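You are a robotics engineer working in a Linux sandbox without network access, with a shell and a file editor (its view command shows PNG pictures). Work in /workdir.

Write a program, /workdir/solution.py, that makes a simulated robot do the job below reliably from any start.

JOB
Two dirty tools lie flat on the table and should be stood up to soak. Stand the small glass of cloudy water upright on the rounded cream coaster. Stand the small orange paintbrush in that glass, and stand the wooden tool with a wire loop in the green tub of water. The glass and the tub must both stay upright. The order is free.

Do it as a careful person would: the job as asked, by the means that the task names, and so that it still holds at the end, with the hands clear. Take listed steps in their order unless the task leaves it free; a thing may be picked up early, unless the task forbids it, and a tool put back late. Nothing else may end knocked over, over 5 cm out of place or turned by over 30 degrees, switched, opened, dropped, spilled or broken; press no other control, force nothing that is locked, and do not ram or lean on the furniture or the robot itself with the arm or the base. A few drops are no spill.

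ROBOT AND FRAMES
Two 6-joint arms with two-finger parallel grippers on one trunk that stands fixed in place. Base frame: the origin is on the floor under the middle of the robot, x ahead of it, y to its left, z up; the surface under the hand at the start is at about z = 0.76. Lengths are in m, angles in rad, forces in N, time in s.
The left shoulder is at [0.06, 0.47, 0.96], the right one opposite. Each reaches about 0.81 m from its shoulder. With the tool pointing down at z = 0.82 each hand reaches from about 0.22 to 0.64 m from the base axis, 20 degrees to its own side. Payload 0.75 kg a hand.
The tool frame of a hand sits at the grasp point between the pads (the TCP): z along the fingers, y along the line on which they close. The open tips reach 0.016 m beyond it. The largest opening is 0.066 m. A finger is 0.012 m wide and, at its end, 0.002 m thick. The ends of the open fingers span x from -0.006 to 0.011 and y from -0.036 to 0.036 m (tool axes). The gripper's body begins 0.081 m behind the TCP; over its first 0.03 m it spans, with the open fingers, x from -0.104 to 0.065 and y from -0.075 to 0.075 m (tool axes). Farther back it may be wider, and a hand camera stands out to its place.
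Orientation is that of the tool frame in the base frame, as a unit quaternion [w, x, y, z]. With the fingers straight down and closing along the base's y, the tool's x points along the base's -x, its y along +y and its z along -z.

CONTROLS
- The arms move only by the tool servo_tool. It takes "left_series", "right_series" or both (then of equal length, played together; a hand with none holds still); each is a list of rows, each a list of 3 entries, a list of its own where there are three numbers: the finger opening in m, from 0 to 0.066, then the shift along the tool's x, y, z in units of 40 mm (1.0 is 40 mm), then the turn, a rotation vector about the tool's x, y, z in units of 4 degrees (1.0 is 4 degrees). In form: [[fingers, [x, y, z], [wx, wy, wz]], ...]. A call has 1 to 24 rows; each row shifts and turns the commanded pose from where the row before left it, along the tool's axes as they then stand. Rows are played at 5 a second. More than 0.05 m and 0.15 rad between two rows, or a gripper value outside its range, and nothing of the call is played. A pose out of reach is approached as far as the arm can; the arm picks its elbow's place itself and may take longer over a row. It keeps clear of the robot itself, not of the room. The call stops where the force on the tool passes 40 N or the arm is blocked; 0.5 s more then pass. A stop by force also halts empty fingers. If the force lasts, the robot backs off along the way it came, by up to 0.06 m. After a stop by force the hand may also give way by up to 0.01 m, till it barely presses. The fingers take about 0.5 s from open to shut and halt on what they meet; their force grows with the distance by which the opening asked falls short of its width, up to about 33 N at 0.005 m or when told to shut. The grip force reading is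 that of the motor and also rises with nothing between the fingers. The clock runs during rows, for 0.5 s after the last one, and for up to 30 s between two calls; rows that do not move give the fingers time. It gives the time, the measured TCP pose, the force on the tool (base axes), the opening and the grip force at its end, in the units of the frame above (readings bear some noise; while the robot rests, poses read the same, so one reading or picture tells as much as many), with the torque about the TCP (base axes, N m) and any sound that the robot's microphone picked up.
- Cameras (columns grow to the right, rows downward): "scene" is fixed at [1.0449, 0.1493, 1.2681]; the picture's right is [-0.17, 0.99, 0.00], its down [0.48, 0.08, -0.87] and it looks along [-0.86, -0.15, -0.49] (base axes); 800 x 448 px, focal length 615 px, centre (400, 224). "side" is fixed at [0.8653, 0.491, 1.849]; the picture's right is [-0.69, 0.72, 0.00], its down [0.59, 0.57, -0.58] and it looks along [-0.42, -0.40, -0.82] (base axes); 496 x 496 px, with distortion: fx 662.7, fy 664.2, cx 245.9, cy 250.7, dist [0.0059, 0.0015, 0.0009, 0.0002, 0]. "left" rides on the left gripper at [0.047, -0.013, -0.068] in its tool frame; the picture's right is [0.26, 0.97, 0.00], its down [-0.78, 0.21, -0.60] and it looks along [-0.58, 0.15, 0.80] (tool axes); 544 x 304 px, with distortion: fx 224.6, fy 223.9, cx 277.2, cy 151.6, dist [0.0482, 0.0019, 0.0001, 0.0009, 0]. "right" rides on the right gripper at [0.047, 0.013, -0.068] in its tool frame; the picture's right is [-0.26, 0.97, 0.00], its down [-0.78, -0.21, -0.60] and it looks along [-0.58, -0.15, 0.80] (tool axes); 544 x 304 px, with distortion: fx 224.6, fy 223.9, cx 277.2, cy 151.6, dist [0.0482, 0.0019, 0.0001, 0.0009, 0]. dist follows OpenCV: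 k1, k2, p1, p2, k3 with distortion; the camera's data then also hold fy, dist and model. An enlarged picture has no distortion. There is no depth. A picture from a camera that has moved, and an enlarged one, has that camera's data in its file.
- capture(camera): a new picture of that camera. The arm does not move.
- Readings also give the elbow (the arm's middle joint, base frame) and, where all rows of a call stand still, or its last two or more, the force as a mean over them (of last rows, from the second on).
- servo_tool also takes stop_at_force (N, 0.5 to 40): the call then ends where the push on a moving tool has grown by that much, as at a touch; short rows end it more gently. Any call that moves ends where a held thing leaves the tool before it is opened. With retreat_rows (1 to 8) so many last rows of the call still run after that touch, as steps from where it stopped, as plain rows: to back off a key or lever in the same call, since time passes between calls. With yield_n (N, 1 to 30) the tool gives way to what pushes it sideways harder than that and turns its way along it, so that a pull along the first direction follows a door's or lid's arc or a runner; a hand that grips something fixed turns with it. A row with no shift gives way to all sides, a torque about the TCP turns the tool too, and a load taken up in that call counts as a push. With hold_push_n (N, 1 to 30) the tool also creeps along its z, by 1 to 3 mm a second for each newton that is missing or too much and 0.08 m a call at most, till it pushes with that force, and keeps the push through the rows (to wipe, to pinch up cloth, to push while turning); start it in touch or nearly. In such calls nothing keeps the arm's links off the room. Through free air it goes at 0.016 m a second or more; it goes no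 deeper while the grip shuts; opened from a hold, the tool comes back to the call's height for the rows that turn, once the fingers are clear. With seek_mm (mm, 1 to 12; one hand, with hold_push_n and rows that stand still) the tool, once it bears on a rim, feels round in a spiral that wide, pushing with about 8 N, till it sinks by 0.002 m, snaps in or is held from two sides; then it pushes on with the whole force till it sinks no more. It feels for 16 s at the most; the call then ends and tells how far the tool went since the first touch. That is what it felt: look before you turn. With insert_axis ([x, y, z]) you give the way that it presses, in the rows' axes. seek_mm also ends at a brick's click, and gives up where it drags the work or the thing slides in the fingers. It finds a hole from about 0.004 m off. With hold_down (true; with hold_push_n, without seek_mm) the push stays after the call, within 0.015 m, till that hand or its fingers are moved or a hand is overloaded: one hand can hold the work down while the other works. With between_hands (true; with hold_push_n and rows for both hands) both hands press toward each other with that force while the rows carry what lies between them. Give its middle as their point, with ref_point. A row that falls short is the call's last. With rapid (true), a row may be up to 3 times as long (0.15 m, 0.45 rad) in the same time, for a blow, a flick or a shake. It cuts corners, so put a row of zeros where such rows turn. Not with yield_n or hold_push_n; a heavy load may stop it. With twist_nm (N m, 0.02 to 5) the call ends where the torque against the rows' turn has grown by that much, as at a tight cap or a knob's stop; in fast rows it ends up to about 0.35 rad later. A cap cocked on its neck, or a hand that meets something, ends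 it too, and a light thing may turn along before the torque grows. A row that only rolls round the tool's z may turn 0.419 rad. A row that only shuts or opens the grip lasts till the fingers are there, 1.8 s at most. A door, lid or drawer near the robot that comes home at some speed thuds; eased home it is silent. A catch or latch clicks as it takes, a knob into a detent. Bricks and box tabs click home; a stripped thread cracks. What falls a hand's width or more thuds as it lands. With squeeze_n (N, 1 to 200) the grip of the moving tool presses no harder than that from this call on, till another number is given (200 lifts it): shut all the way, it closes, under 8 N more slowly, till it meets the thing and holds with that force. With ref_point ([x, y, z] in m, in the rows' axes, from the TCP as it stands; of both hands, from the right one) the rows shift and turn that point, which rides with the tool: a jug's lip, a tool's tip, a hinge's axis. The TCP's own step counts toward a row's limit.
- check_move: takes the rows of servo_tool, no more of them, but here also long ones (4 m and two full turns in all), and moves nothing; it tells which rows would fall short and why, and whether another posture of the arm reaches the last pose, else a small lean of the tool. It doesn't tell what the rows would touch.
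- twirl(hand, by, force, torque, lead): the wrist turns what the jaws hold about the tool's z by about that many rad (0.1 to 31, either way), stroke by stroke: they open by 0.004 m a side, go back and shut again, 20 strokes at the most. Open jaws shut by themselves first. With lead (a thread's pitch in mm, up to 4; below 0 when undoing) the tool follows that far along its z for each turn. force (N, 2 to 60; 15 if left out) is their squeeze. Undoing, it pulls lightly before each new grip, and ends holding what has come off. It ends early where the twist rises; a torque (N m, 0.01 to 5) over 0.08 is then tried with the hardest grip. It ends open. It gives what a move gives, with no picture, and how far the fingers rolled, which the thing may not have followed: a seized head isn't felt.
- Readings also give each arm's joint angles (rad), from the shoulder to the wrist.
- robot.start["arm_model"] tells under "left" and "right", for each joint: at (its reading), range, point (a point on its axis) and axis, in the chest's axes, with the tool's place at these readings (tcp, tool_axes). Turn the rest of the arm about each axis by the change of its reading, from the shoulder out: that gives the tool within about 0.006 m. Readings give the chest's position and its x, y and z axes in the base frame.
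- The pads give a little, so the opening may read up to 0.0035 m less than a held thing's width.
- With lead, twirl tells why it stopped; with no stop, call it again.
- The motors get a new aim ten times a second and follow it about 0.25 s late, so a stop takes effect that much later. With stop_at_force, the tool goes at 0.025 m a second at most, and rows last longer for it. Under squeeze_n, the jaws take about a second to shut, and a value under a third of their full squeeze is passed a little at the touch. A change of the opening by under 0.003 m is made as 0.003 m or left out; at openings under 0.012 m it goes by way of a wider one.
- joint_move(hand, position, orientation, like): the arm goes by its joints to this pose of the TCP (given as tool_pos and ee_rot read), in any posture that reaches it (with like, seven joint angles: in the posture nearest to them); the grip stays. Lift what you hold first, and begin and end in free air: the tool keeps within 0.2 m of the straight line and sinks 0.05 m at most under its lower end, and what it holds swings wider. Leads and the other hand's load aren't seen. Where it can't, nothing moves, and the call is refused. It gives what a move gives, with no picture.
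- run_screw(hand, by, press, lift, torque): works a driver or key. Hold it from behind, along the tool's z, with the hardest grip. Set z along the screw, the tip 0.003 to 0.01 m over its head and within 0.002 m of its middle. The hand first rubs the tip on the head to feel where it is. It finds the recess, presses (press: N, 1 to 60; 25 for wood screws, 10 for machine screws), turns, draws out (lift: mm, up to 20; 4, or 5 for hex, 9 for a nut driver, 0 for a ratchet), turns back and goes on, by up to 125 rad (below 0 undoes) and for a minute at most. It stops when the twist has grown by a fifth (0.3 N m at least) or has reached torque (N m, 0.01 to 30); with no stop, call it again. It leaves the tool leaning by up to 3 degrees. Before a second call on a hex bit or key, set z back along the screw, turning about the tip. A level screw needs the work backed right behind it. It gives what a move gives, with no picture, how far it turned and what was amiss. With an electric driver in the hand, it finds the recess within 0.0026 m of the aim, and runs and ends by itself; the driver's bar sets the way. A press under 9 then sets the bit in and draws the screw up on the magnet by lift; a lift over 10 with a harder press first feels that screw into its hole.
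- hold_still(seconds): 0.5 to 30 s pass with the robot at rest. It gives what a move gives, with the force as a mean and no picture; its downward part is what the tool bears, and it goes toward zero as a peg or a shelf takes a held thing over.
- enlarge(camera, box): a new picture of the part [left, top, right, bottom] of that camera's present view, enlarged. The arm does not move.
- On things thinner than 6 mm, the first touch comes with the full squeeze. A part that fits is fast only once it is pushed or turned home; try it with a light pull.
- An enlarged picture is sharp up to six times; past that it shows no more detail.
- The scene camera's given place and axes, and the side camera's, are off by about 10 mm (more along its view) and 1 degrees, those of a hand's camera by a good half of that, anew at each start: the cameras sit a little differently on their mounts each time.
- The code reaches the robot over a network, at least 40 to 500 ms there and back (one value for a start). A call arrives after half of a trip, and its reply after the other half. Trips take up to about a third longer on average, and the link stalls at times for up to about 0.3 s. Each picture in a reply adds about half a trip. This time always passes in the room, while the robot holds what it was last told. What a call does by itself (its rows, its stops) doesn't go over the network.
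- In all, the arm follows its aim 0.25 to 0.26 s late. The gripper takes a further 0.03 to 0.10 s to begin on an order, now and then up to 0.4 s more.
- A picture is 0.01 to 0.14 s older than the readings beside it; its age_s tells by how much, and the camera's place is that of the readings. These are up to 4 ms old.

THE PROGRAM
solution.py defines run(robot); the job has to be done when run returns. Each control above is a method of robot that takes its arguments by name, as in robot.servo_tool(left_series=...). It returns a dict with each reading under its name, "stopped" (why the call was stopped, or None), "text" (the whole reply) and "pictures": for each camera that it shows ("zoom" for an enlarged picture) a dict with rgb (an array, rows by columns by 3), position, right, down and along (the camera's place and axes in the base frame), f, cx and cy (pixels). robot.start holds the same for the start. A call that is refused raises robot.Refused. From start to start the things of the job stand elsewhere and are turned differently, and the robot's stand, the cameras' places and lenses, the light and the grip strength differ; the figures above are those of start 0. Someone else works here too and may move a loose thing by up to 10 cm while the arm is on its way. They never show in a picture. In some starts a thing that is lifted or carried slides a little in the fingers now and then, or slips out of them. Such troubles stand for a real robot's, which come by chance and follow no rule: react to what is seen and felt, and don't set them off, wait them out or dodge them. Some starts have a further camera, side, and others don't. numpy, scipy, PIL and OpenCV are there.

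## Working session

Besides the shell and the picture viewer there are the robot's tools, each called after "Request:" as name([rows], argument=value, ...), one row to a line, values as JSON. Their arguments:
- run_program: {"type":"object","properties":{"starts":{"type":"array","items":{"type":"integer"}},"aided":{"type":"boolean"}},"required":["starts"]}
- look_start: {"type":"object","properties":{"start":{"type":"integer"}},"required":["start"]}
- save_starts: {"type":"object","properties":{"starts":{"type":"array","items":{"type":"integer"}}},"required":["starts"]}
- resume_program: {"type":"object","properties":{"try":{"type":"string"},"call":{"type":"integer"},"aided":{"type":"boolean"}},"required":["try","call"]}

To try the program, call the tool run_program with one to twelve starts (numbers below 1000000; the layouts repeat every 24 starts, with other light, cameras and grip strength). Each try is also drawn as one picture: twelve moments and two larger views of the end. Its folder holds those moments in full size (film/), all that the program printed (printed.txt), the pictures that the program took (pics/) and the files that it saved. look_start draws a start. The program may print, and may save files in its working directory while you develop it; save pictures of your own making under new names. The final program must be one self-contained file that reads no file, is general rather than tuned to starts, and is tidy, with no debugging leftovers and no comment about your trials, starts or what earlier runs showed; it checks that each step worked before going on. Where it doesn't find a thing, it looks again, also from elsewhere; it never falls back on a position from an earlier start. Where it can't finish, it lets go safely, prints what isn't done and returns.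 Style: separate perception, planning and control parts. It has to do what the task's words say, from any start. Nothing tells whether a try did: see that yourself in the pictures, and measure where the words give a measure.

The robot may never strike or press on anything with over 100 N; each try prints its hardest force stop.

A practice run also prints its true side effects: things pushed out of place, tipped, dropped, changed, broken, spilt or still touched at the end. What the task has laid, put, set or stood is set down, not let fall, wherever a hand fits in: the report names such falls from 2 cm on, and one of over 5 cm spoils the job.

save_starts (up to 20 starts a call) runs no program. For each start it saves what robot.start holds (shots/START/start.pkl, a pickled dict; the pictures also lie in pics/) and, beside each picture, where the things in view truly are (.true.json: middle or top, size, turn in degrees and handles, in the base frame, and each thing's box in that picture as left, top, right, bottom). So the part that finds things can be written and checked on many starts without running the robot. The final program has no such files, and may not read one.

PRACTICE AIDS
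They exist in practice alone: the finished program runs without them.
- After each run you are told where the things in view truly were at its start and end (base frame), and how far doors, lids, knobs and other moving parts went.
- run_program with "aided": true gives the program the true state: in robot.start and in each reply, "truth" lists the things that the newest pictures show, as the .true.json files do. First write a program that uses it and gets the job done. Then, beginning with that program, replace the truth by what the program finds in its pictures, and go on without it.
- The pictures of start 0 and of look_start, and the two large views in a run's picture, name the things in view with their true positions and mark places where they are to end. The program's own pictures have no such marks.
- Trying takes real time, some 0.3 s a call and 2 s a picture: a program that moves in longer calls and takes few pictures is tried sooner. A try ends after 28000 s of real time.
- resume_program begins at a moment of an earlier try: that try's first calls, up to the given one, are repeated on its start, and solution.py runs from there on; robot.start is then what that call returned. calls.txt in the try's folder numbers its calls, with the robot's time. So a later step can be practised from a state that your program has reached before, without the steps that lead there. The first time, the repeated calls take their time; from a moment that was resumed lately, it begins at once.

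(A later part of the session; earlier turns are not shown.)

```bash
cd /workdir/dev && wc -l parts/*.py && cat build.sh && cat parts/00_header.py parts/10_geometry.py parts/15_bodies.py
```

```text
   21 parts/00_header.py
  162 parts/10_geometry.py
   99 parts/15_bodies.py
  255 parts/20_pictures.py
   50 parts/30_evidence.py
  191 parts/32_finding.py
   50 parts/35_clutter.py
  249 parts/50_planning.py
  158 parts/60_control.py
  241 parts/70_job.py
 1476 total
#!/bin/bash
# build.sh [extra files]: parts + extras -> solution.py
cd /workdir/dev; python3 - "$@" <<'P'
import sys,glob
open('/workdir/solution.py','w').write('\n\n\n'.join(open(f).read().strip('\n') for f in sorted(glob.glob('parts/*.py'))+sys.argv[1:])+'\n')
P
python3 -m py_compile /workdir/solution.py; rm -rf /workdir/__pycache__
python3 check.py
from collections import defaultdict
from contextlib import suppress
from dataclasses import dataclass, replace

import cv2
import numpy as np
from scipy import ndimage
from scipy.optimize import least_squares
from scipy.spatial.transform import Rotation

SIDES = ("left", "right")
UP = np.array([0.0, 0.0, 1.0])
TABLE_Z = 0.76
AREA_LOW, AREA_HIGH = np.array([0.16, -0.44]), np.array([0.80, 0.40])
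WIDE_OPEN = 0.066
MIN_DETAIL = 250
MIN_MATCHES = 10


class Setback(Exception):
    """A step did not work; the robot has to look again and plan anew."""
# =============================================================================
# Geometry
# =============================================================================

def rigid(rotation, position):
    """A 4x4 pose from a rotation matrix and a position."""
    pose = np.eye(4)
    pose[:3, :3], pose[:3, 3] = rotation, position
    return pose


def carry(pose, points):
    """Points given in the frame `pose`, expressed in its parent frame."""
    return np.asarray(points) @ pose[:3, :3].T + pose[:3, 3]


def nudged(pose, change):
    """`pose` shifted by change[:3] and turned about its own origin by change[3:]."""
    return rigid(cv2.Rodrigues(np.array(change[3:6], float))[0] @ pose[:3, :3],
                 pose[:3, 3] + change[:3])


def pose_change(old, new):
    """The inverse of `nudged`: the shift and rotation vector from old to new."""
    turn = Rotation.from_matrix(new[:3, :3] @ old[:3, :3].T).as_rotvec()
    return np.r_[new[:3, 3] - old[:3, 3], turn]


def unit(vectors):
    return vectors / np.linalg.norm(vectors, axis=-1, keepdims=True)


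def heading(angle):
    """Level unit vectors for angles about the base's z."""
    return np.stack([np.cos(angle), np.sin(angle), np.zeros_like(angle)], -1)


def wrap(angle):
    return (angle + np.pi) % (2 * np.pi) - np.pi


def ring(radius, height, count):
    return radius * heading(np.arange(count) * 2 * np.pi / count) + [0, 0, height]


def lattice(*axes):
    """Every combination of the values along the given axes, one to a row."""
    return np.stack(np.meshgrid(*axes, indexing="ij"), -1).reshape(-1, len(axes))


def padded(points, margin):
    """Points whose convex hull is larger by about `margin` all round."""
    return (points[:, None] + margin * np.r_[np.eye(3), -np.eye(3)]).reshape(-1, 3)


class Sheet:
    """A pixel grid laid on a plane in space."""

    def __init__(self, origin, col_axis, row_axis, size, step):
        self.origin, self.step = np.array(origin, float), step
        self.axes = np.array([col_axis, row_axis], float)
        self.size = tuple(int(round(side / step)) for side in size)

    @classmethod
    def level(cls, low, high, z, step):
        """The level rectangle between two corners; columns along x, rows along y."""
        return cls([low[0], low[1], z], [1, 0, 0], [0, 1, 0], np.subtract(high, low)[:2], step)

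    def points(self, pixels):
        return self.origin + self.step * np.asarray(pixels) @ self.axes

    def pixels(self, points):
        return (np.asarray(points) - self.origin) @ self.axes.T / self.step

    def grid(self):
        """The place of every pixel, as rows by columns by 3."""
        return self.points(np.stack(np.meshgrid(*map(np.arange, self.size)), -1))


def about(axis, angles):
    """Rotation matrices about the base's y (axis 1) or z (axis 2)."""
    angles = np.asarray(angles, float)
    i, j = (axis + 1) % 3, (axis + 2) % 3
    matrix = np.zeros(angles.shape + (3, 3))
    matrix[..., axis, axis] = 1
    matrix[..., i, i] = matrix[..., j, j] = np.cos(angles)
    matrix[..., j, i], matrix[..., i, j] = np.sin(angles), -np.sin(angles)
    return matrix


def stance_axes(stance):
    """The tool's axes for stances. A stance is (x, y, z, azimuth, tilt): the jaws
    close along a level line, the hand's camera faces the azimuth, and the fingers
    lean that way from straight down by the tilt."""
    stance = np.asarray(stance)
    return about(2, stance[..., 3]) @ about(1, np.pi - stance[..., 4])


def stance_pose(stance):
    return rigid(stance_axes(stance), stance[:3])


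class Kinematics:
    """One arm: a turret, a shoulder, an elbow and a spherical wrist."""

    REAL_JOINTS = [0, 1, 3, 4, 5, 6]

    def __init__(self, model, chest):
        points, angles = np.array(model["point"]), model["at"]
        self.sense = np.sign(model["axis"][0][2])
        self.shoulder = points[1] + np.round(chest, 3)
        upper = points[3] - points[1]
        self.upper = np.linalg.norm(upper)
        self.crook = np.arctan2(np.hypot(*upper[:2]), upper[2]) - angles[1]
        self.fore = np.linalg.norm(points[5] - points[3])
        self.hand = np.linalg.norm(model["tcp"] - points[5])
        self.limits = np.array(model["range"])[self.REAL_JOINTS]
        # One posture throughout: the elbow bent and up, the wrist never straight or flipped.
        self.limits[2, 0], self.limits[3], self.limits[4, 0] = self.crook + 0.28, (-1.9, 1.9), 0.2

    def chain(self, joints):
        """The elbow, the wrist and the tool's axes for joint angles."""
        turret, lift, bend, roll, pitch, twist = np.moveaxis(np.asarray(joints), -1, 0)
        plane = about(2, self.sense * turret)
        elbow = self.shoulder + self.upper * (plane @ about(1, lift + self.crook))[..., 2]
        forearm = plane @ about(1, lift + bend)
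        axes = forearm @ about(2, self.sense * roll) @ about(1, pitch) @ about(2, self.sense * twist)
        return elbow, elbow + self.fore * forearm[..., 2], axes

    def pose(self, joints):
        _, wrist, axes = self.chain(joints)
        return rigid(axes, wrist + self.hand * axes[:, 2])

    def joints(self, stances):
        """The joint angles for stances, and by how much they stay inside their limits."""
        stances = np.asarray(stances, float)
        axes = stance_axes(stances)
        x, y, z = np.moveaxis(stances[..., :3] - self.hand * axes[..., 2] - self.shoulder, -1, 0)
        cosine = (x * x + y * y + z * z - self.upper ** 2 - self.fore ** 2) / (2 * self.upper * self.fore)
        bend = np.arccos(np.clip(cosine, -1, 1))
        lift = (np.arctan2(np.hypot(x, y), z)
                - np.arctan2(self.fore * np.sin(bend), self.upper + self.fore * np.cos(bend)))
        turret = np.arctan2(y, x)
        rest = np.swapaxes(about(2, turret) @ about(1, lift + bend), -1, -2) @ axes
        joints = np.stack([self.sense * turret, lift - self.crook, bend + self.crook,
                           self.sense * np.arctan2(rest[..., 1, 2], rest[..., 0, 2]),
                           np.arccos(np.clip(rest[..., 2, 2], -1, 1)),
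                           self.sense * np.arctan2(rest[..., 2, 1], -rest[..., 2, 0])], -1)
        return joints, np.minimum(joints - self.limits[:, 0], self.limits[:, 1] - joints).min(-1)

    def bearing(self, points):
        """The azimuth of points as seen from the shoulder."""
        offset = np.asarray(points)[..., :2] - self.shoulder[:2]
        return np.arctan2(offset[..., 1], offset[..., 0])

    def unwound(self, stances):
        """Stances with their azimuth within half a turn of the arm's own direction,
        so that going evenly from one to another never overwinds the wrist."""
        stances = np.array(stances, float)
        bearing = self.bearing(stances)
        stances[..., 3] = bearing + wrap(stances[..., 3] - bearing)
        return stances
# =============================================================================
# The things and the robot's own shape
# =============================================================================

@dataclass(frozen=True)
class Kind:
    """A thing of the job, seen as a cylinder. A vessel's axis runs up from its foot,
    a tool's from its dirty end to the end of its handle."""
    name: str
    length: float
    radius: float
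    grips: tuple = ()       # where along the axis it may be held
    floor: float = 0.0      # a vessel's inner floor over its foot
    foot_radius: float = 0.0


GLASS = Kind("glass", 0.050, 0.0225, grips=(0.031,), floor=0.005, foot_radius=0.0205)
TUB = Kind("tub", 0.065, 0.045, floor=0.004, foot_radius=0.039)
COASTER = Kind("coaster", 0.008, 0.036, foot_radius=0.036)
BRUSH = Kind("paintbrush", 0.087, 0.0027, grips=(0.072, 0.050))
LOOP_TOOL = Kind("wire loop tool", 0.144, 0.006, grips=(0.115, 0.078))
KINDS = (TUB, COASTER, GLASS, LOOP_TOOL, BRUSH)
TOOLS = (BRUSH, LOOP_TOOL)
WALL = 0.002
GOALS = {GLASS: COASTER, LOOP_TOOL: TUB, BRUSH: GLASS}


@dataclass
class Thing:
    """A thing at its place, in the base frame or, if it is held, in the tool frame."""
    kind: Kind
    base: np.ndarray
    axis: np.ndarray

    @classmethod
    def between(cls, start, end, radius):
        """A plain cylinder."""
        return cls(Kind("cylinder", np.linalg.norm(end - start), radius), start, unit(end - start))

    def at(self, distance):
        return self.base + np.multiply.outer(distance, self.axis)

    @property
    def middle(self):
        return self.at(self.kind.length / 2)

    def carried(self, pose):
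        return Thing(self.kind, carry(pose, self.base), pose[:3, :3] @ self.axis)

    def distance(self, points):
        offset = points - self.middle
        along = offset @ self.axis
        across = np.sqrt(np.maximum(np.einsum("...i,...i", offset, offset) - along ** 2, 0))
        return box_distance(across - self.kind.radius, abs(along) - self.kind.length / 2)

    def surface(self):
        """Points on the cylinder."""
        first = unit(np.cross(self.axis, np.eye(3)[np.argmin(abs(self.axis))]))
        slim = self.kind in TOOLS
        hoop = ring(self.kind.radius, 0, 3 if slim else 12) @ [first, np.cross(self.axis, first), self.axis]
        return (self.at(np.linspace(0, self.kind.length, 7 if slim else 2))[:, None] + hoop).reshape(-1, 3)


def box_distance(*beyond):
    """The signed distance from a box, given how far a point lies beyond each pair of faces."""
    beyond = np.array(beyond)
    return np.linalg.norm(np.maximum(beyond, 0), axis=0) + np.minimum(beyond.max(0), 0)


# Parts of a hand, each between two cross-sections (z, x from, x to, y from, y to).
LINK_RADIUS = 0.035
FINGERTIP, FINGERTIP_HALF_WIDTH = 0.016, 0.005
FINGER_PARTS = [((FINGERTIP, -0.005, 0.005, 0, 0.002), (-0.040, -0.027, 0.027, 0, 0.024)),
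                ((-0.040, -0.027, 0.027, 0, 0.024), (-0.081, -0.020, 0.020, 0, 0.028))]
BODY_PARTS = [((-0.078, -0.025, 0.025, -0.076, 0.076), (-0.112, -0.035, 0.035, -0.076, 0.076)),
              ((-0.112, -0.032, 0.032, -0.03, 0.03), (-0.235, -0.035, 0.035, -0.035, 0.035)),
              ((-0.096, -0.102, -0.055, -0.025, 0.025), (-0.150, -0.108, -0.03, -0.025, 0.025)),
              ((-0.066, 0.035, 0.06, -0.028, 0.028), (-0.096, 0.03, 0.068, -0.028, 0.028))]


def part_points(part, spacing):
    """Points along the outlines of a part's cross-sections, at most `spacing` apart."""
    ends = np.array(part)
    points = []
    for z, x0, x1, y0, y1 in np.linspace(*ends, 1 + int(np.ceil(np.ptp(ends[:, 0]) / spacing))):
        xs, ys = (np.linspace(a, b, 1 + int(np.ceil((b - a) / spacing))) for a, b in ((x0, x1), (y0, y1)))
        points += [(x, y, z) for x in xs for y in ys if x in (x0, x1) or y in (y0, y1)]
    return np.array(points)


def finger_points(opening, spacing):
    """The points of each part of both fingers."""
    return [(part_points(part, spacing) + [0, opening / 2, 0]) * [1, sign, 1]
            for part in FINGER_PARTS for sign in (1, -1)]


def body_points(spacing):
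    """The points of each other part of a hand."""
    return [part_points(part, spacing) for part in BODY_PARTS]
```

```bash
cd /workdir/dev && cat parts/20_pictures.py parts/30_evidence.py
```

```text
# =============================================================================
# Perception: pictures, and calibration on the speckle of the table top
# =============================================================================

def blur(image, sigma):
    return cv2.GaussianBlur(image, (0, 0), sigma)


def local_mean(image, weight, sigma):
    """A Gaussian mean of `image` that counts each pixel by `weight`."""
    if image.ndim == 3:
        return blur(image * weight[..., None], sigma) / (blur(weight, sigma)[..., None] + 1e-6)
    return blur(image * weight, sigma) / (blur(weight, sigma) + 1e-6)


def told_pose(data):
    """The pose of a camera as its picture's data give it."""
    axes = np.array([data["right"], data["down"], data["along"]]).T
    return rigid(Rotation.from_matrix(axes).as_matrix(), data["position"])


def zoom_boxes(lens, points, detail):
    """Overlapping parts of a camera's view that, enlarged, show the points (given in
    its frame) with about `detail` pixels per metre; and how far off those points are."""
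    size = np.array(lens["rgb"].shape[1::-1], float)
    points = points[points[:, 2] > 0.02]
    spots = lens["f"] * points[:, :2] / points[:, 2:] + [lens["cx"], lens["cy"]]
    shown = ((spots > 0) & (spots < size)).all(1)
    if shown.sum() < 3:
        return [], None
    depth = np.median(points[shown, 2])
    low, high = np.maximum(spots[shown].min(0) - 4, 0), np.minimum(spots[shown].max(0) + 4, size)
    tile = size / np.clip(detail * depth / lens["f"], 1, 6)
    counts = np.maximum(np.ceil((high - low) / tile - 0.25), 1).astype(int)
    tile = (high - low) / (counts - 0.15 * (counts - 1))
    corners = low + 0.85 * tile * lattice(range(counts[0]), range(counts[1]))
    return [[*corner.tolist(), *np.minimum(corner + tile, size).tolist()] for corner in corners
            if ((spots[shown] > corner) & (spots[shown] < corner + tile)).all(1).any()], depth


def lens_matrix(f, cx, cy):
    return np.array([[f, 0, cx - 0.5], [0, f, cy - 0.5], [0, 0, 1.0]])


def stitch(tiles):
    """Joins enlarged pictures taken from one place, evening out their exposure.
    Gives the picture, the mask of its filled pixels and its lens."""
    f = max(tile["f"] for tile in tiles)
    corners = np.array([(np.array([(0, 0), tile["rgb"].shape[1::-1]]) - [tile["cx"], tile["cy"]]) * f / tile["f"]
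                        for tile in tiles])
    low, high = corners.min((0, 1)), corners.max((0, 1))
    lens, size = lens_matrix(f, *-low), tuple(np.ceil(high - low).astype(int))
    image, filled = np.zeros(size[::-1] + (3,), np.float32), np.zeros(size[::-1], bool)
    for tile in tiles:
        warp = (lens @ np.linalg.inv(lens_matrix(tile["f"], tile["cx"], tile["cy"])))[:2]
        colours = np.ascontiguousarray(tile["rgb"][..., :3])
        inside = cv2.warpAffine((colours.max(2) > 0).astype(np.float32), warp, size) > 0.99
        colours = cv2.warpAffine(colours, warp, size).astype(np.float32)
        shared = inside & filled
        if shared.sum() > 100:
            colours *= (image[shared].mean() + 1) / (colours[shared].mean() + 1)
        image[inside & ~filled] = colours[inside & ~filled]
        filled |= inside
    return image, filled, lens


class View:
    """What one camera saw from one place."""

    def __init__(self, camera, tiles, depth, joints, openings):
        self.camera = camera
        self.told = told_pose(tiles[-1])    # the camera's pose by the readings: x right, y down, z along
        self.pose = self.told               # its true pose, as far as known
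        self.joints, self.openings = joints, openings
        self.image, self.filled, self.lens = stitch(tiles)
        self.clear = self.filled            # the pixels that the robot itself doesn't cover
        self.detail = self.lens[0, 0] / depth    # pixels per metre at what it was aimed at
        self.materials = None

    def local(self, points):
        return carry(np.linalg.inv(self.pose), points)

    def pixels(self, points):
        spots = self.local(points) @ self.lens.T
        return spots[..., :2] / np.maximum(spots[..., 2:], 1e-6)

    def mask_of(self, shapes):
        """The pixels covered by convex shapes, each given by its points."""
        mask = np.zeros(self.filled.shape, np.uint8)
        for points in shapes:
            points = points[self.local(points)[:, 2] > 0.01]
            if len(points) > 2:
                cv2.fillConvexPoly(mask, cv2.convexHull(np.round(self.pixels(points)).astype(np.int32)), 1)
        return mask > 0

    def flatten(self, sheet):
        """The view as if painted on the sheet: its colours, and its pixels per
        metre there (zero where it shows nothing of the sheet)."""
        to_camera = np.c_[self.pose[:3, :3].T @ sheet.axes.T * sheet.step, self.local(sheet.origin)]
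        warp = self.lens @ to_camera
        flags = cv2.INTER_LINEAR | cv2.WARP_INVERSE_MAP
        cols, rows = (np.arange(n, dtype=np.float32) for n in sheet.size)
        depth = to_camera[2, 0] * cols + to_camera[2, 1] * rows[:, None] + to_camera[2, 2]
        inside = cv2.warpPerspective(self.clear * np.uint8(255), warp, sheet.size, flags=flags) == 255
        inside &= depth > 0.02
        detail = np.sqrt(abs(np.linalg.det(warp)) / np.maximum(depth, 0.02) ** 3) / sheet.step
        excess = np.median(detail[inside]) * sheet.step if inside.any() else 0
        colours = blur(self.image, 0.4 * excess) if excess > 1.3 else self.image
        return cv2.warpPerspective(colours, warp, sheet.size, flags=flags), (detail * inside).astype(np.float32)

    def speckle(self, sheet):
        """The fine pattern of light and dark on the sheet, free of lighting and
        exposure, and where it is seen."""
        colours, detail = self.flatten(sheet)
        seen = (detail > MIN_DETAIL).astype(np.float32)
        grey = local_mean(colours.mean(2), seen, max(0.0007 / sheet.step, 0.5))
        level = local_mean(grey, seen, 0.004 / sheet.step)
        return seen * np.clip((grey - level) / (level + 40), -0.35, 0.35), seen


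def match_speckle(pattern, seen, reference, known, sheet, reach, most=40):
    """Where patches of `pattern` lie in `reference`, no farther off than `reach`.
    Gives the two sets of places, without those that break the common warp."""
    half, reach = int(round(0.012 / sheet.step)), int(np.ceil(reach / sheet.step))
    box = (2 * half + 1,) * 2
    usable = cv2.erode((seen > 0).astype(np.uint8), np.ones(box), borderValue=0) > 0
    usable &= (cv2.blur(np.abs(pattern), box) > 0.02) & (known > 0)
    stride = max(half * 2 // 3, int(np.sqrt(usable.sum() / most)))
    here, there = [], []
    for row, col in np.argwhere(usable[::stride, ::stride]) * stride:
        top, left = max(row - half - reach, 0), max(col - half - reach, 0)
        window = reference[top:row + half + reach + 1, left:col + half + reach + 1]
        patch = pattern[row - half:row + half + 1, col - half:col + half + 1]
        fit = cv2.matchTemplate(window, patch, cv2.TM_CCOEFF_NORMED)
        _, peak, _, (c, r) = cv2.minMaxLoc(fit)
        if peak > 0.5 and 0 < r < fit.shape[0] - 1 and 0 < c < fit.shape[1] - 1:
            here.append([col, row])
            there.append([left + half + c + summit(*fit[r, c - 1:c + 2]),
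                          top + half + r + summit(*fit[r - 1:r + 2, c])])
    if len(here) < MIN_MATCHES:
        return None
    here, there = np.array(here, float), np.array(there, float)
    _, agree = cv2.findHomography(here, there, cv2.RANSAC, 1.5)
    if agree is None or agree.sum() < MIN_MATCHES:
        return None
    agree = agree.ravel() > 0
    return sheet.points(here[agree]), sheet.points(there[agree])


def summit(before, at, after):
    """How far from the middle one of three samples their parabola peaks."""
    return 0.5 * (after - before) / max(2 * at - before - after, 1e-6)


class Calibration:
    """What the readings miss: the zero of each joint, how each camera sits on its
    mount, and the robot's height over the table."""

    JOINT_SPREAD = [0.006, 0.006, 0.008, 0.04, 0.04, 0.04]
    HAND_CAMERA_SPREAD = [0.005] * 3 + [0.006] * 3
    FIXED_CAMERA_SPREAD = [0.012] * 3 + [0.015] * 3

    def __init__(self, kinematics, cameras):
        self.kinematics = kinematics
        spreads = {("joints", side): self.JOINT_SPREAD for side in SIDES}
        for camera in cameras:
            spreads["mount", camera] = self.HAND_CAMERA_SPREAD if camera in SIDES else self.FIXED_CAMERA_SPREAD
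        self.rows = {key: row for row, key in enumerate(spreads)}
        self.spread = np.r_[np.ravel(list(spreads.values())), 0.005]
        self.values = np.zeros_like(self.spread)

    def _part(self, kind, name):
        return self.values[:-1].reshape(-1, 6)[self.rows[kind, name]]

    def true_joints(self, side, readings):
        return readings + self._part("joints", side)

    def tool_pose(self, side, readings):
        pose = self.kinematics[side].pose(self.true_joints(side, readings))
        pose[2, 3] += self.values[-1]
        return pose

    def readings_for(self, side, stances):
        """What the joints read when the tool truly is at these stances."""
        joints, _ = self.kinematics[side].joints(np.asarray(stances) - [0, 0, self.values[-1], 0, 0])
        return joints - self._part("joints", side)

    def camera_pose(self, camera, told, joints):
        """A camera's true pose, from its told pose and the readings of both arms."""
        pose = told @ nudged(np.eye(4), self._part("mount", camera))
        if camera in SIDES:
            told_tool = self.kinematics[camera].pose(joints[camera])
            pose = self.tool_pose(camera, joints[camera]) @ np.linalg.inv(told_tool) @ pose
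        return pose

    def arm_shapes(self, side, readings, opening):
        """An arm as convex shapes, each given by its points."""
        kinematics, pose = self.kinematics[side], self.tool_pose(side, readings)
        elbow, wrist, _ = kinematics.chain(self.true_joints(side, readings))
        links = [Thing.between(*ends, LINK_RADIUS).surface() for ends in ((kinematics.shoulder, elbow), (elbow, wrist))]
        return links + [carry(pose, part) for part in finger_points(opening, 0.01) + body_points(0.02)]

    def place(self, view):
        """Gives a view its true pose and marks where the arms block it."""
        view.pose = self.camera_pose(view.camera, view.told, view.joints)
        shapes = []
        for side in SIDES:
            arm = self.arm_shapes(side, view.joints[side], view.openings[side])
            shapes += arm[2:6] if side == view.camera else arm
        view.clear = view.filled & ~view.mask_of(padded(points, 0.003) for points in shapes)

    def fit(self, views):
        """Adjusts everything until the views agree on the table's speckle. Gives the
        number of views of each camera that took part, and the angle left over."""
        for step, reach, doubts in ((0.002, 0.06, (0.1, 0.02, 0.006, 0.003)), (0.001, 0.006, (0.003, 0.001, 0.001))):
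            links = self._link(views, Sheet.level(AREA_LOW, AREA_HIGH, TABLE_Z, step), reach)
            if not links:
                return {}, np.inf
            seer, other, ray, other_ray = (np.concatenate(part) for part in zip(*links))

            def ray_errors(values):
                self.values = values
                poses = np.array([self.camera_pose(view.camera, view.told, view.joints) for view in views])
                sight = np.einsum("nij,nj->ni", poses[other, :3, :3], other_ray)
                eye = poses[other, :3, 3]
                spots = eye + sight * (TABLE_Z - eye[:, 2:]) / np.minimum(sight[:, 2:], -1e-6)
                again = np.einsum("nji,nj->ni", poses[seer, :3, :3], spots - poses[seer, :3, 3])
                return unit(again) - ray

            def misfit(values, weights):
                return np.r_[(weights * ray_errors(values)).ravel(), values / self.spread]

            for doubt in doubts:
                errors = np.linalg.norm(ray_errors(self.values), axis=1, keepdims=True)
                weights = 1 / (0.004 * np.hypot(1, errors / doubt))
                self.values = least_squares(misfit, self.values, x_scale=self.spread, max_nfev=3, args=[weights]).x
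            errors = np.linalg.norm(ray_errors(self.values.copy()), axis=1)
            for view in views:
                self.place(view)
        cameras = [views[index].camera for index in np.unique(seer[errors < 0.002])]
        return {camera: cameras.count(camera) for camera in cameras}, np.median(errors)

    @staticmethod
    def _link(views, sheet, reach):
        """Pairs of rays with which two views see the same spot of the table."""
        speckles = [view.speckle(sheet) for view in views]
        links = []
        for i in range(len(views)):
            for j in range(i):
                spots = match_speckle(*speckles[i], *speckles[j], sheet, reach)
                if spots:
                    first, second = np.full(len(spots[0]), i), np.full(len(spots[0]), j)
                    rays = unit(views[i].local(spots[0])), unit(views[j].local(spots[1]))
                    links += [(first, second, *rays), (second, first, *rays[::-1])]
        return links
# =============================================================================
# Perception: what each pixel looks like
# =============================================================================

def ramp(values, zero, one):
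    return np.clip((values - zero) / (one - zero), 0, 1)


def tints_of(views):
    """The table's colour as each camera renders it, as logarithms."""
    middle = lattice(np.arange(0.28, 0.62, 0.005), np.arange(-0.2, 0.1, 0.005), [TABLE_Z])
    samples = {}
    for view in views:
        spots = view.pixels(middle)
        samples.setdefault(view.camera, []).append(sample(blur(view.image, 0.8), spots)[sample(view.clear, spots) > 0])
    logs = {camera: np.log(np.concatenate(colours) + 6) for camera, colours in samples.items()}
    return {camera: np.median(log - log.mean(1, keepdims=True), 0) for camera, log in logs.items() if len(log)}


def sample(image, spots):
    """An image's values at pixel positions; zero outside it."""
    flat = np.clip(spots, -9, 3e4).astype(np.float32).reshape(-1, 2)
    rows = np.resize(flat, (len(flat) // 200 + 1, 200, 2))
    values = cv2.remap(image.view(np.uint8) if image.dtype == bool else image, rows, None, cv2.INTER_LINEAR)
    return values.reshape(-1, *image.shape[2:])[:len(flat)].reshape(spots.shape[:-1] + image.shape[2:])


def materials_in(view, tint):
    """For each material, how much every pixel looks like it, from 0 to 255. Colours are
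    judged against the table's own, so that light and colour cast drop out."""
    millimetre = max(view.detail / 1000, 1.0)
    colours = blur(view.image, 0.5 * millimetre)
    logs = np.log(colours + 6) - tint
    yellow = logs[..., 1] - logs[..., 2]
    red = logs[..., 0] - logs[..., 1] - 0.4 * yellow
    light = logs.mean(2)
    slope = np.hypot(*np.gradient(light)) * millimetre
    lit = ramp(colours.max(2), 45, 70)
    plain = lit * ramp(abs(red), 0.09, 0.05)
    smooth = plain * ramp(blur(slope, 0.8 * millimetre), 0.05, 0.02)
    width = 2 * int(2 * millimetre) + 1
    ridge = cv2.morphologyEx(light, cv2.MORPH_TOPHAT, cv2.getStructuringElement(cv2.MORPH_ELLIPSE, (width, width)))
    pale = plain * ramp(yellow, -0.02, -0.12)
    materials = {"green": ramp(red, -0.07, -0.14) * ramp(yellow, -0.15, -0.05),
                 "wood": ramp(red, 0.03, 0.07) * ramp(red, 0.24, 0.17) * ramp(yellow - red, -0.06, 0.03),
                 "orange": ramp(red, 0.1, 0.2) * ramp(yellow - 0.5 * red, -0.02, 0.12) * lit,
                 "brass": ramp(yellow, 0.15, 0.4) * ramp(abs(red + 0.05), 0.12, 0.06),
                 "pale": pale, "gleam": pale * ramp(ridge, 0.0, 0.15),
                 "smooth": smooth, "cream": smooth * ramp(yellow, 0.0, -0.08)}
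    return {name: (255 * likeness * view.filled).astype(np.uint8) for name, likeness in materials.items()}
```

```bash
cd /workdir/dev && cat parts/32_finding.py parts/35_clutter.py
```

```text
# =============================================================================
# Perception: finding the things
# =============================================================================

EXPECTED_CERTAINTY = 0.6


@dataclass(frozen=True)
class Cue:
    """A material shows at some points of a thing and ends before others. The points are
    in millimetres along the thing's axis, to its side and toward the camera."""
    material: str
    weight: float
    inside: np.ndarray
    outside: np.ndarray
    least: float = 0.0      # the contrast, if any, without which a fit doesn't count


@dataclass(frozen=True)
class Looks:
    heart: float            # where along the axis the first cue's material is centred
    covers: tuple           # things that may hide this one or pass for it
    cues: list


def arcs(radii, heights, first=0, last=345):
    """Points round the axis; the angle 0 faces the camera."""
    radius, height, angle = lattice(radii, heights, np.radians(np.arange(first, last + 1, 15))).T
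    return np.c_[height, radius * np.sin(angle), radius * np.cos(angle)]


def stripes(alongs, sides=(0,)):
    return lattice(alongs, sides, [0])


LOOKS = {
    TUB: Looks(0.050, (LOOP_TOOL,), [
        Cue("green", 0.6, arcs([43], [60]), arcs([48], [67], 90, 270), 0.5),
        Cue("green", 0.4, arcs([38.5], [6, 30], -90, 90), stripes([10, 25, 40, 55], [-49, 49]))]),
    COASTER: Looks(0.008, (GLASS, TUB), [
        Cue("cream", 0.7, arcs([15, 26, 30], [8]), arcs([38, 43], [8]), 0.47),
        Cue("pale", 0.3, arcs([27, 32], [8]), arcs([38, 43, 50], [8]), 0.3)]),
    GLASS: Looks(0.028, (BRUSH,), [
        Cue("smooth", 0.35, arcs([19.5], [11, 20, 29], -45, 45), stripes(range(8, 33, 6), [-21, 21]), 0.3),
        Cue("smooth", 0.15, arcs([15], [35], 90, 270), arcs([21.5], [35], 90, 270)),
        Cue("gleam", 0.5, arcs([21.4], [49.7]), arcs([18, 25], [49.7]), 0.16)]),
    LOOP_TOOL: Looks(0.088, (BRUSH,), [
        Cue("wood", 0.7, stripes(range(48, 133, 12), [-3.5, 0, 3.5]), stripes(range(48, 133, 12), [-8, 8]), 0.45),
        Cue("wood", 0.15, stripes([35, 38, 139, 142]), stripes([26, 29, 146, 149])),
        Cue("brass", 0.2, stripes([23, 26, 29]), stripes([23, 26, 29], [-8, 8]))]),
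    BRUSH: Looks(0.064, (LOOP_TOOL,), [
        Cue("orange", 0.55, stripes(range(48, 81, 8), [-1.2, 1.2]), stripes(range(48, 81, 8), [-5, 5]), 0.38),
        Cue("orange", 0.15, stripes([43, 45, 83, 85]), stripes([36, 39, 89, 92])),
        Cue("orange", 0.15, stripes([4, 7, 10]), stripes([4, 7, 10], [-5, 5])),
        Cue("pale", 0.15, stripes(range(16, 39, 4)), stripes(range(16, 39, 8), [-5, 5]))]),
}


class Finder:
    """Fits one kind of thing to the masked parts of some views."""

    def __init__(self, kind, views, masks):
        self.kind, self.looks, self.views, self.masks = kind, LOOKS[kind], views, masks
        self.maps = [{cue.material: view.materials[cue.material] * mask for cue in self.looks.cues}
                     for view, mask in zip(views, masks)]
        self.random = np.random.default_rng(0)

    def _contrasts(self, bases, axes):
        """The contrast of each cue and how much of it is in sight, summed over the views, for each pose."""
        contrasts, sights = np.zeros((2, len(self.looks.cues), len(bases)))
        for view, maps, mask in zip(self.views, self.maps, self.masks):
            sides = unit(np.cross(axes, view.pose[:3, 3] - bases) + 1e-9)
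            frames = np.stack([axes, sides, np.cross(sides, axes)], 1) / 1000
            for index, cue in enumerate(self.looks.cues):
                inside, outside = (view.pixels(bases[:, None] + points @ frames) for points in (cue.inside, cue.outside))
                contrasts[index] += (sample(maps[cue.material], inside).mean(1) - sample(maps[cue.material], outside).mean(1)) / 255
                if len(bases) == 1:
                    sights[index] += sample(mask & view.clear, inside).mean(1)
        return contrasts, sights

    def scores(self, bases, axes):
        """How well poses fit; a perfect fit counts about 1 in every view."""
        return [cue.weight for cue in self.looks.cues] @ self._contrasts(bases, axes)[0]

    def certainty(self, thing):
        """At least 1 where the cues show well enough; the less of them is in sight, the more is asked."""
        contrasts, sights = self._contrasts(thing.base[None], thing.axis[None])
        shares = contrasts[:, 0] / (sights[:, 0] + 0.4)
        return min(share / cue.least for share, cue in zip(shares, self.looks.cues) if cue.least)

    def best_of(self, bases, axes):
        best = np.argmax(self.scores(bases, axes))
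        return Thing(self.kind, bases[best], axes[best])

    def refined(self, thing, side, shifts, turns, pivot=None):
        """The best pose near that of `thing`. It may be off by about `shifts` along its
        axis, along `side` and across both, and swung by about `turns` toward the last two."""
        across = unit(np.cross(thing.axis, side))
        frame = np.array([thing.axis, np.cross(across, thing.axis), across])
        pivot = self.looks.heart if pivot is None else pivot

        def poses(amounts):
            axes = unit(thing.axis + (amounts[:, 3:] * turns) @ frame[1:])
            return thing.at(pivot) + (amounts[:, :3] * shifts) @ frame - pivot * axes, axes

        middle, spread = np.zeros(5), np.full(5, 1.3)
        for count in (900, 400, 300, 200, 200, 200, 200):
            amounts = middle + spread * self.random.normal(size=(count, 5))
            amounts[0] = middle
            merits = self.scores(*poses(amounts)) - 0.004 * (amounts ** 2).sum(1)
            elite = amounts[np.argsort(-merits)[:10]]
            middle, spread = elite.mean(0), 0.4 * spread + 0.8 * elite.std(0)
        bases, axes = poses(middle[None])
        return Thing(self.kind, bases[0], axes[0])

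    def likely_hearts(self, low, high, height, count):
        """The places between two corners where the thing's main material shows most."""
        sheet = Sheet.level(low, high, TABLE_Z + height, 0.002)
        cells, name = sheet.grid(), self.looks.cues[0].material
        seen = sum(sample(maps[name], view.pixels(cells)).astype(np.float32) for view, maps in zip(self.views, self.maps))
        size = 0.6 * self.kind.radius / sheet.step
        blobs = blur(seen, size) - blur(seen, 3 * size)
        peaks = (blobs > 0) & (blobs == ndimage.maximum_filter(blobs, 15))
        return cells[peaks][np.argsort(-blobs[peaks])[:count]]

    def upright(self, heart, level):
        """The best fit of a vessel near `heart` that stands at the height `level`."""
        steps = np.linspace(-0.6, 0.6, 11) * self.kind.radius
        bases = lattice(heart[0] + steps, heart[1] + steps, [level])
        thing = self.best_of(bases, np.tile(UP, (len(bases), 1)))
        return self.refined(thing, [1, 0, 0], (0, 0.003, 0.003), (0, 0))

    def lying(self, heart):
        """The best fits, one each way round, of a tool whose handle lies through `heart`."""
        handle = self.kind.length - self.looks.heart
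        angles, slides = lattice(np.radians(np.arange(0, 180, 6)), np.linspace(-handle, handle, 9)).T
        axes = heading(angles)
        thing = self.best_of(heart + (slides - self.looks.heart)[:, None] * axes, axes)
        fits = []
        for _ in range(2):
            fits.append(self.refined(thing, np.cross(UP, thing.axis), (0.008, 0.002, 0), (0.06, 0)))
            thing = Thing(self.kind, fits[0].at(2 * self.looks.heart), -fits[0].axis)
        return fits

    def standing_in(self, vessel):
        """The best fit of a tool that leans on the rim of a vessel."""
        azimuths, leans = lattice(np.radians(np.arange(0, 360, 6)), np.radians(np.arange(6, 61, 6))).T
        axes = heading(azimuths) * np.sin(leans)[:, None] + UP * np.cos(leans)[:, None]
        on_rim = vessel.at(vessel.kind.length) + heading(azimuths) * (vessel.kind.radius - WALL - self.kind.radius / np.cos(leans))[:, None]
        inside = (vessel.kind.length - vessel.kind.floor) / np.cos(leans)
        thing = self.best_of(on_rim - np.minimum(inside, 1.7 * vessel.kind.radius / np.sin(leans))[:, None] * axes, axes)
        return self.refined(thing, np.cross(UP, thing.axis), (0.005, 0.003, 0.003), (0.1, 0.1))


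def find(kind, views, things, anywhere=False):
    """Where the views show a kind of thing, or None. `things` are as last seen. Unless told
    to look anywhere, it looks only near the thing's last place and on or in the others."""
    looks, last = LOOKS[kind], things.get(kind)
    covers = [padded(things[cover].surface(), 0.001) for cover in looks.covers if cover in things]
    finder = Finder(kind, views, [view.clear & ~view.mask_of(covers) for view in views])
    corners = (AREA_LOW, AREA_HIGH) if anywhere else last.at(looks.heart) + [[-0.04], [0.04]]
    fits = []
    for heart in finder.likely_hearts(*corners, kind.radius if kind in TOOLS else looks.heart, 8 if anywhere else 2):
        fits += finder.lying(heart) if kind in TOOLS else [finder.upright(heart, TABLE_Z)]
    if kind in TOOLS:
        fits += [finder.standing_in(things[vessel]) for vessel in (GLASS, TUB) if vessel in things]
    elif last:
        fits.append(finder.upright(last.base, TABLE_Z))
    if kind is GLASS and COASTER in things:
        fits.append(finder.upright(things[COASTER].base, TABLE_Z + COASTER.length))
    best, best_merit = None, -np.inf
    if DEBUG is not None: DEBUG[:] = [(finder.certainty(f), finder.scores(f.base[None], f.axis[None])[0], f) for f in fits]
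    for fit in fits:
        # It takes less to believe that a thing is still as it was.
        unmoved = bool(last) and np.linalg.norm(fit.base - last.base) < 0.01 and fit.axis @ last.axis > 0.95
        merit = finder.scores(fit.base[None], fit.axis[None])[0] + 0.15 * unmoved
        if merit > best_merit and finder.certainty(fit) > (EXPECTED_CERTAINTY if unmoved else 1):
            best, best_merit = fit, merit
    return best


def find_in_hand(hold, pose, views):
    """How a held thing sits in the hand at `pose`, having perhaps slid or swung in the jaws; or None."""
    finder, thing = Finder(hold.kind, views, [view.filled for view in views]), hold.carried(pose)
    shifts, turns = ((0.004, 0.001, 0.003), (0.015, 0.06)) if hold.kind is GLASS else ((0.008, 0.001, 0.003), (0.05, 0.15))
    for _ in range(2):
        between_pads = (carry(pose, FINGERTIP / 2 * UP) - thing.base) @ thing.axis
        thing = finder.refined(thing, pose[:3, 1], shifts, turns, between_pads)
    if DEBUG is not None: DEBUG[:] = [(finder.certainty(thing), finder.scores(thing.base[None], thing.axis[None])[0], thing)]
    return thing.carried(np.linalg.inv(pose)) if finder.certainty(thing) > EXPECTED_CERTAINTY else None
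DEBUG=None
class Clutter:
    """What else stands on the table. All space counts as taken that no view has
    looked through onto the table's speckle."""

    CELL, TALLEST = 0.008, 0.15
    SLAB_FRONT, SLAB_TOP = 0.17, 0.83

    def __init__(self, views, things):
        fine = Sheet.level(AREA_LOW, AREA_HIGH, TABLE_Z, 0.001)
        self.sheet = Sheet.level(AREA_LOW, AREA_HIGH, TABLE_Z, self.CELL)
        cells = self.sheet.grid()
        levels = np.arange(0, 0.3, self.CELL)
        patterns = [view.speckle(fine)[0] for view in views]
        total = sum(patterns)
        free = np.zeros((len(levels),) + cells.shape[:2], bool)
        for view, pattern in zip(views, patterns):
            bare = self._bare(pattern, total - pattern)
            eye = view.pose[:3, 3]
            for layer, level in zip(free, levels[levels < self.TALLEST]):
                beyond = eye + (cells - eye) * (eye[2] - TABLE_Z) / (eye[2] - TABLE_Z - level)
                layer |= cv2.remap(bare, fine.pixels(beyond).astype(np.float32), None, cv2.INTER_NEAREST) > 0
        top = np.zeros(cells.shape[:2], np.uint8)
        outline = cv2.boxPoints(cv2.minAreaRect(np.argwhere(ndimage.binary_opening(free[0], iterations=2))[:, ::-1]))
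        cv2.fillConvexPoly(top, np.round(outline).astype(np.int32), 1)
        covered = (top > 0) & ~free[0]
        for thing in things:
            covered &= thing.distance(cells) > 0.02
        covered = ndimage.binary_opening(covered, np.ones((3, 3)))
        taken = np.logical_and.accumulate(~free, 0) & covered & (levels < self.TALLEST)[:, None, None]
        self.field = (ndimage.distance_transform_edt(~taken) - 0.5) * self.CELL
        self.room = ndimage.distance_transform_edt(np.pad((top > 0) & ~covered, 1))[1:-1, 1:-1] * self.CELL

    @staticmethod
    def _bare(pattern, others):
        power = blur(pattern * pattern, 4)
        agreement = blur(pattern * others, 4) / np.sqrt(power * blur(others * others, 4) + 1e-9)
        alike = agreement > 0.6
        typical = np.percentile(power[alike], 60) if alike.any() else 0
        return ndimage.binary_erosion(alike & (power > 0.15 * typical), np.ones((11, 11))).astype(np.uint8)

    def distance(self, points):
        """From points to the clutter or to the slab that the arms stand on."""
        cols, rows = np.moveaxis(self.sheet.pixels(points), -1, 0)
        height = (points[..., 2] - TABLE_Z) / self.CELL
        clutter = ndimage.map_coordinates(self.field, [height, rows, cols], order=1, mode="nearest")
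        return np.minimum(clutter, box_distance(points[..., 0] - self.SLAB_FRONT, points[..., 2] - self.SLAB_TOP))

    def room_at(self, points):
        """How far points lie inside the bare part of the table top."""
        return ndimage.map_coordinates(self.room, np.moveaxis(self.sheet.pixels(points), -1, 0)[::-1], order=1)
```

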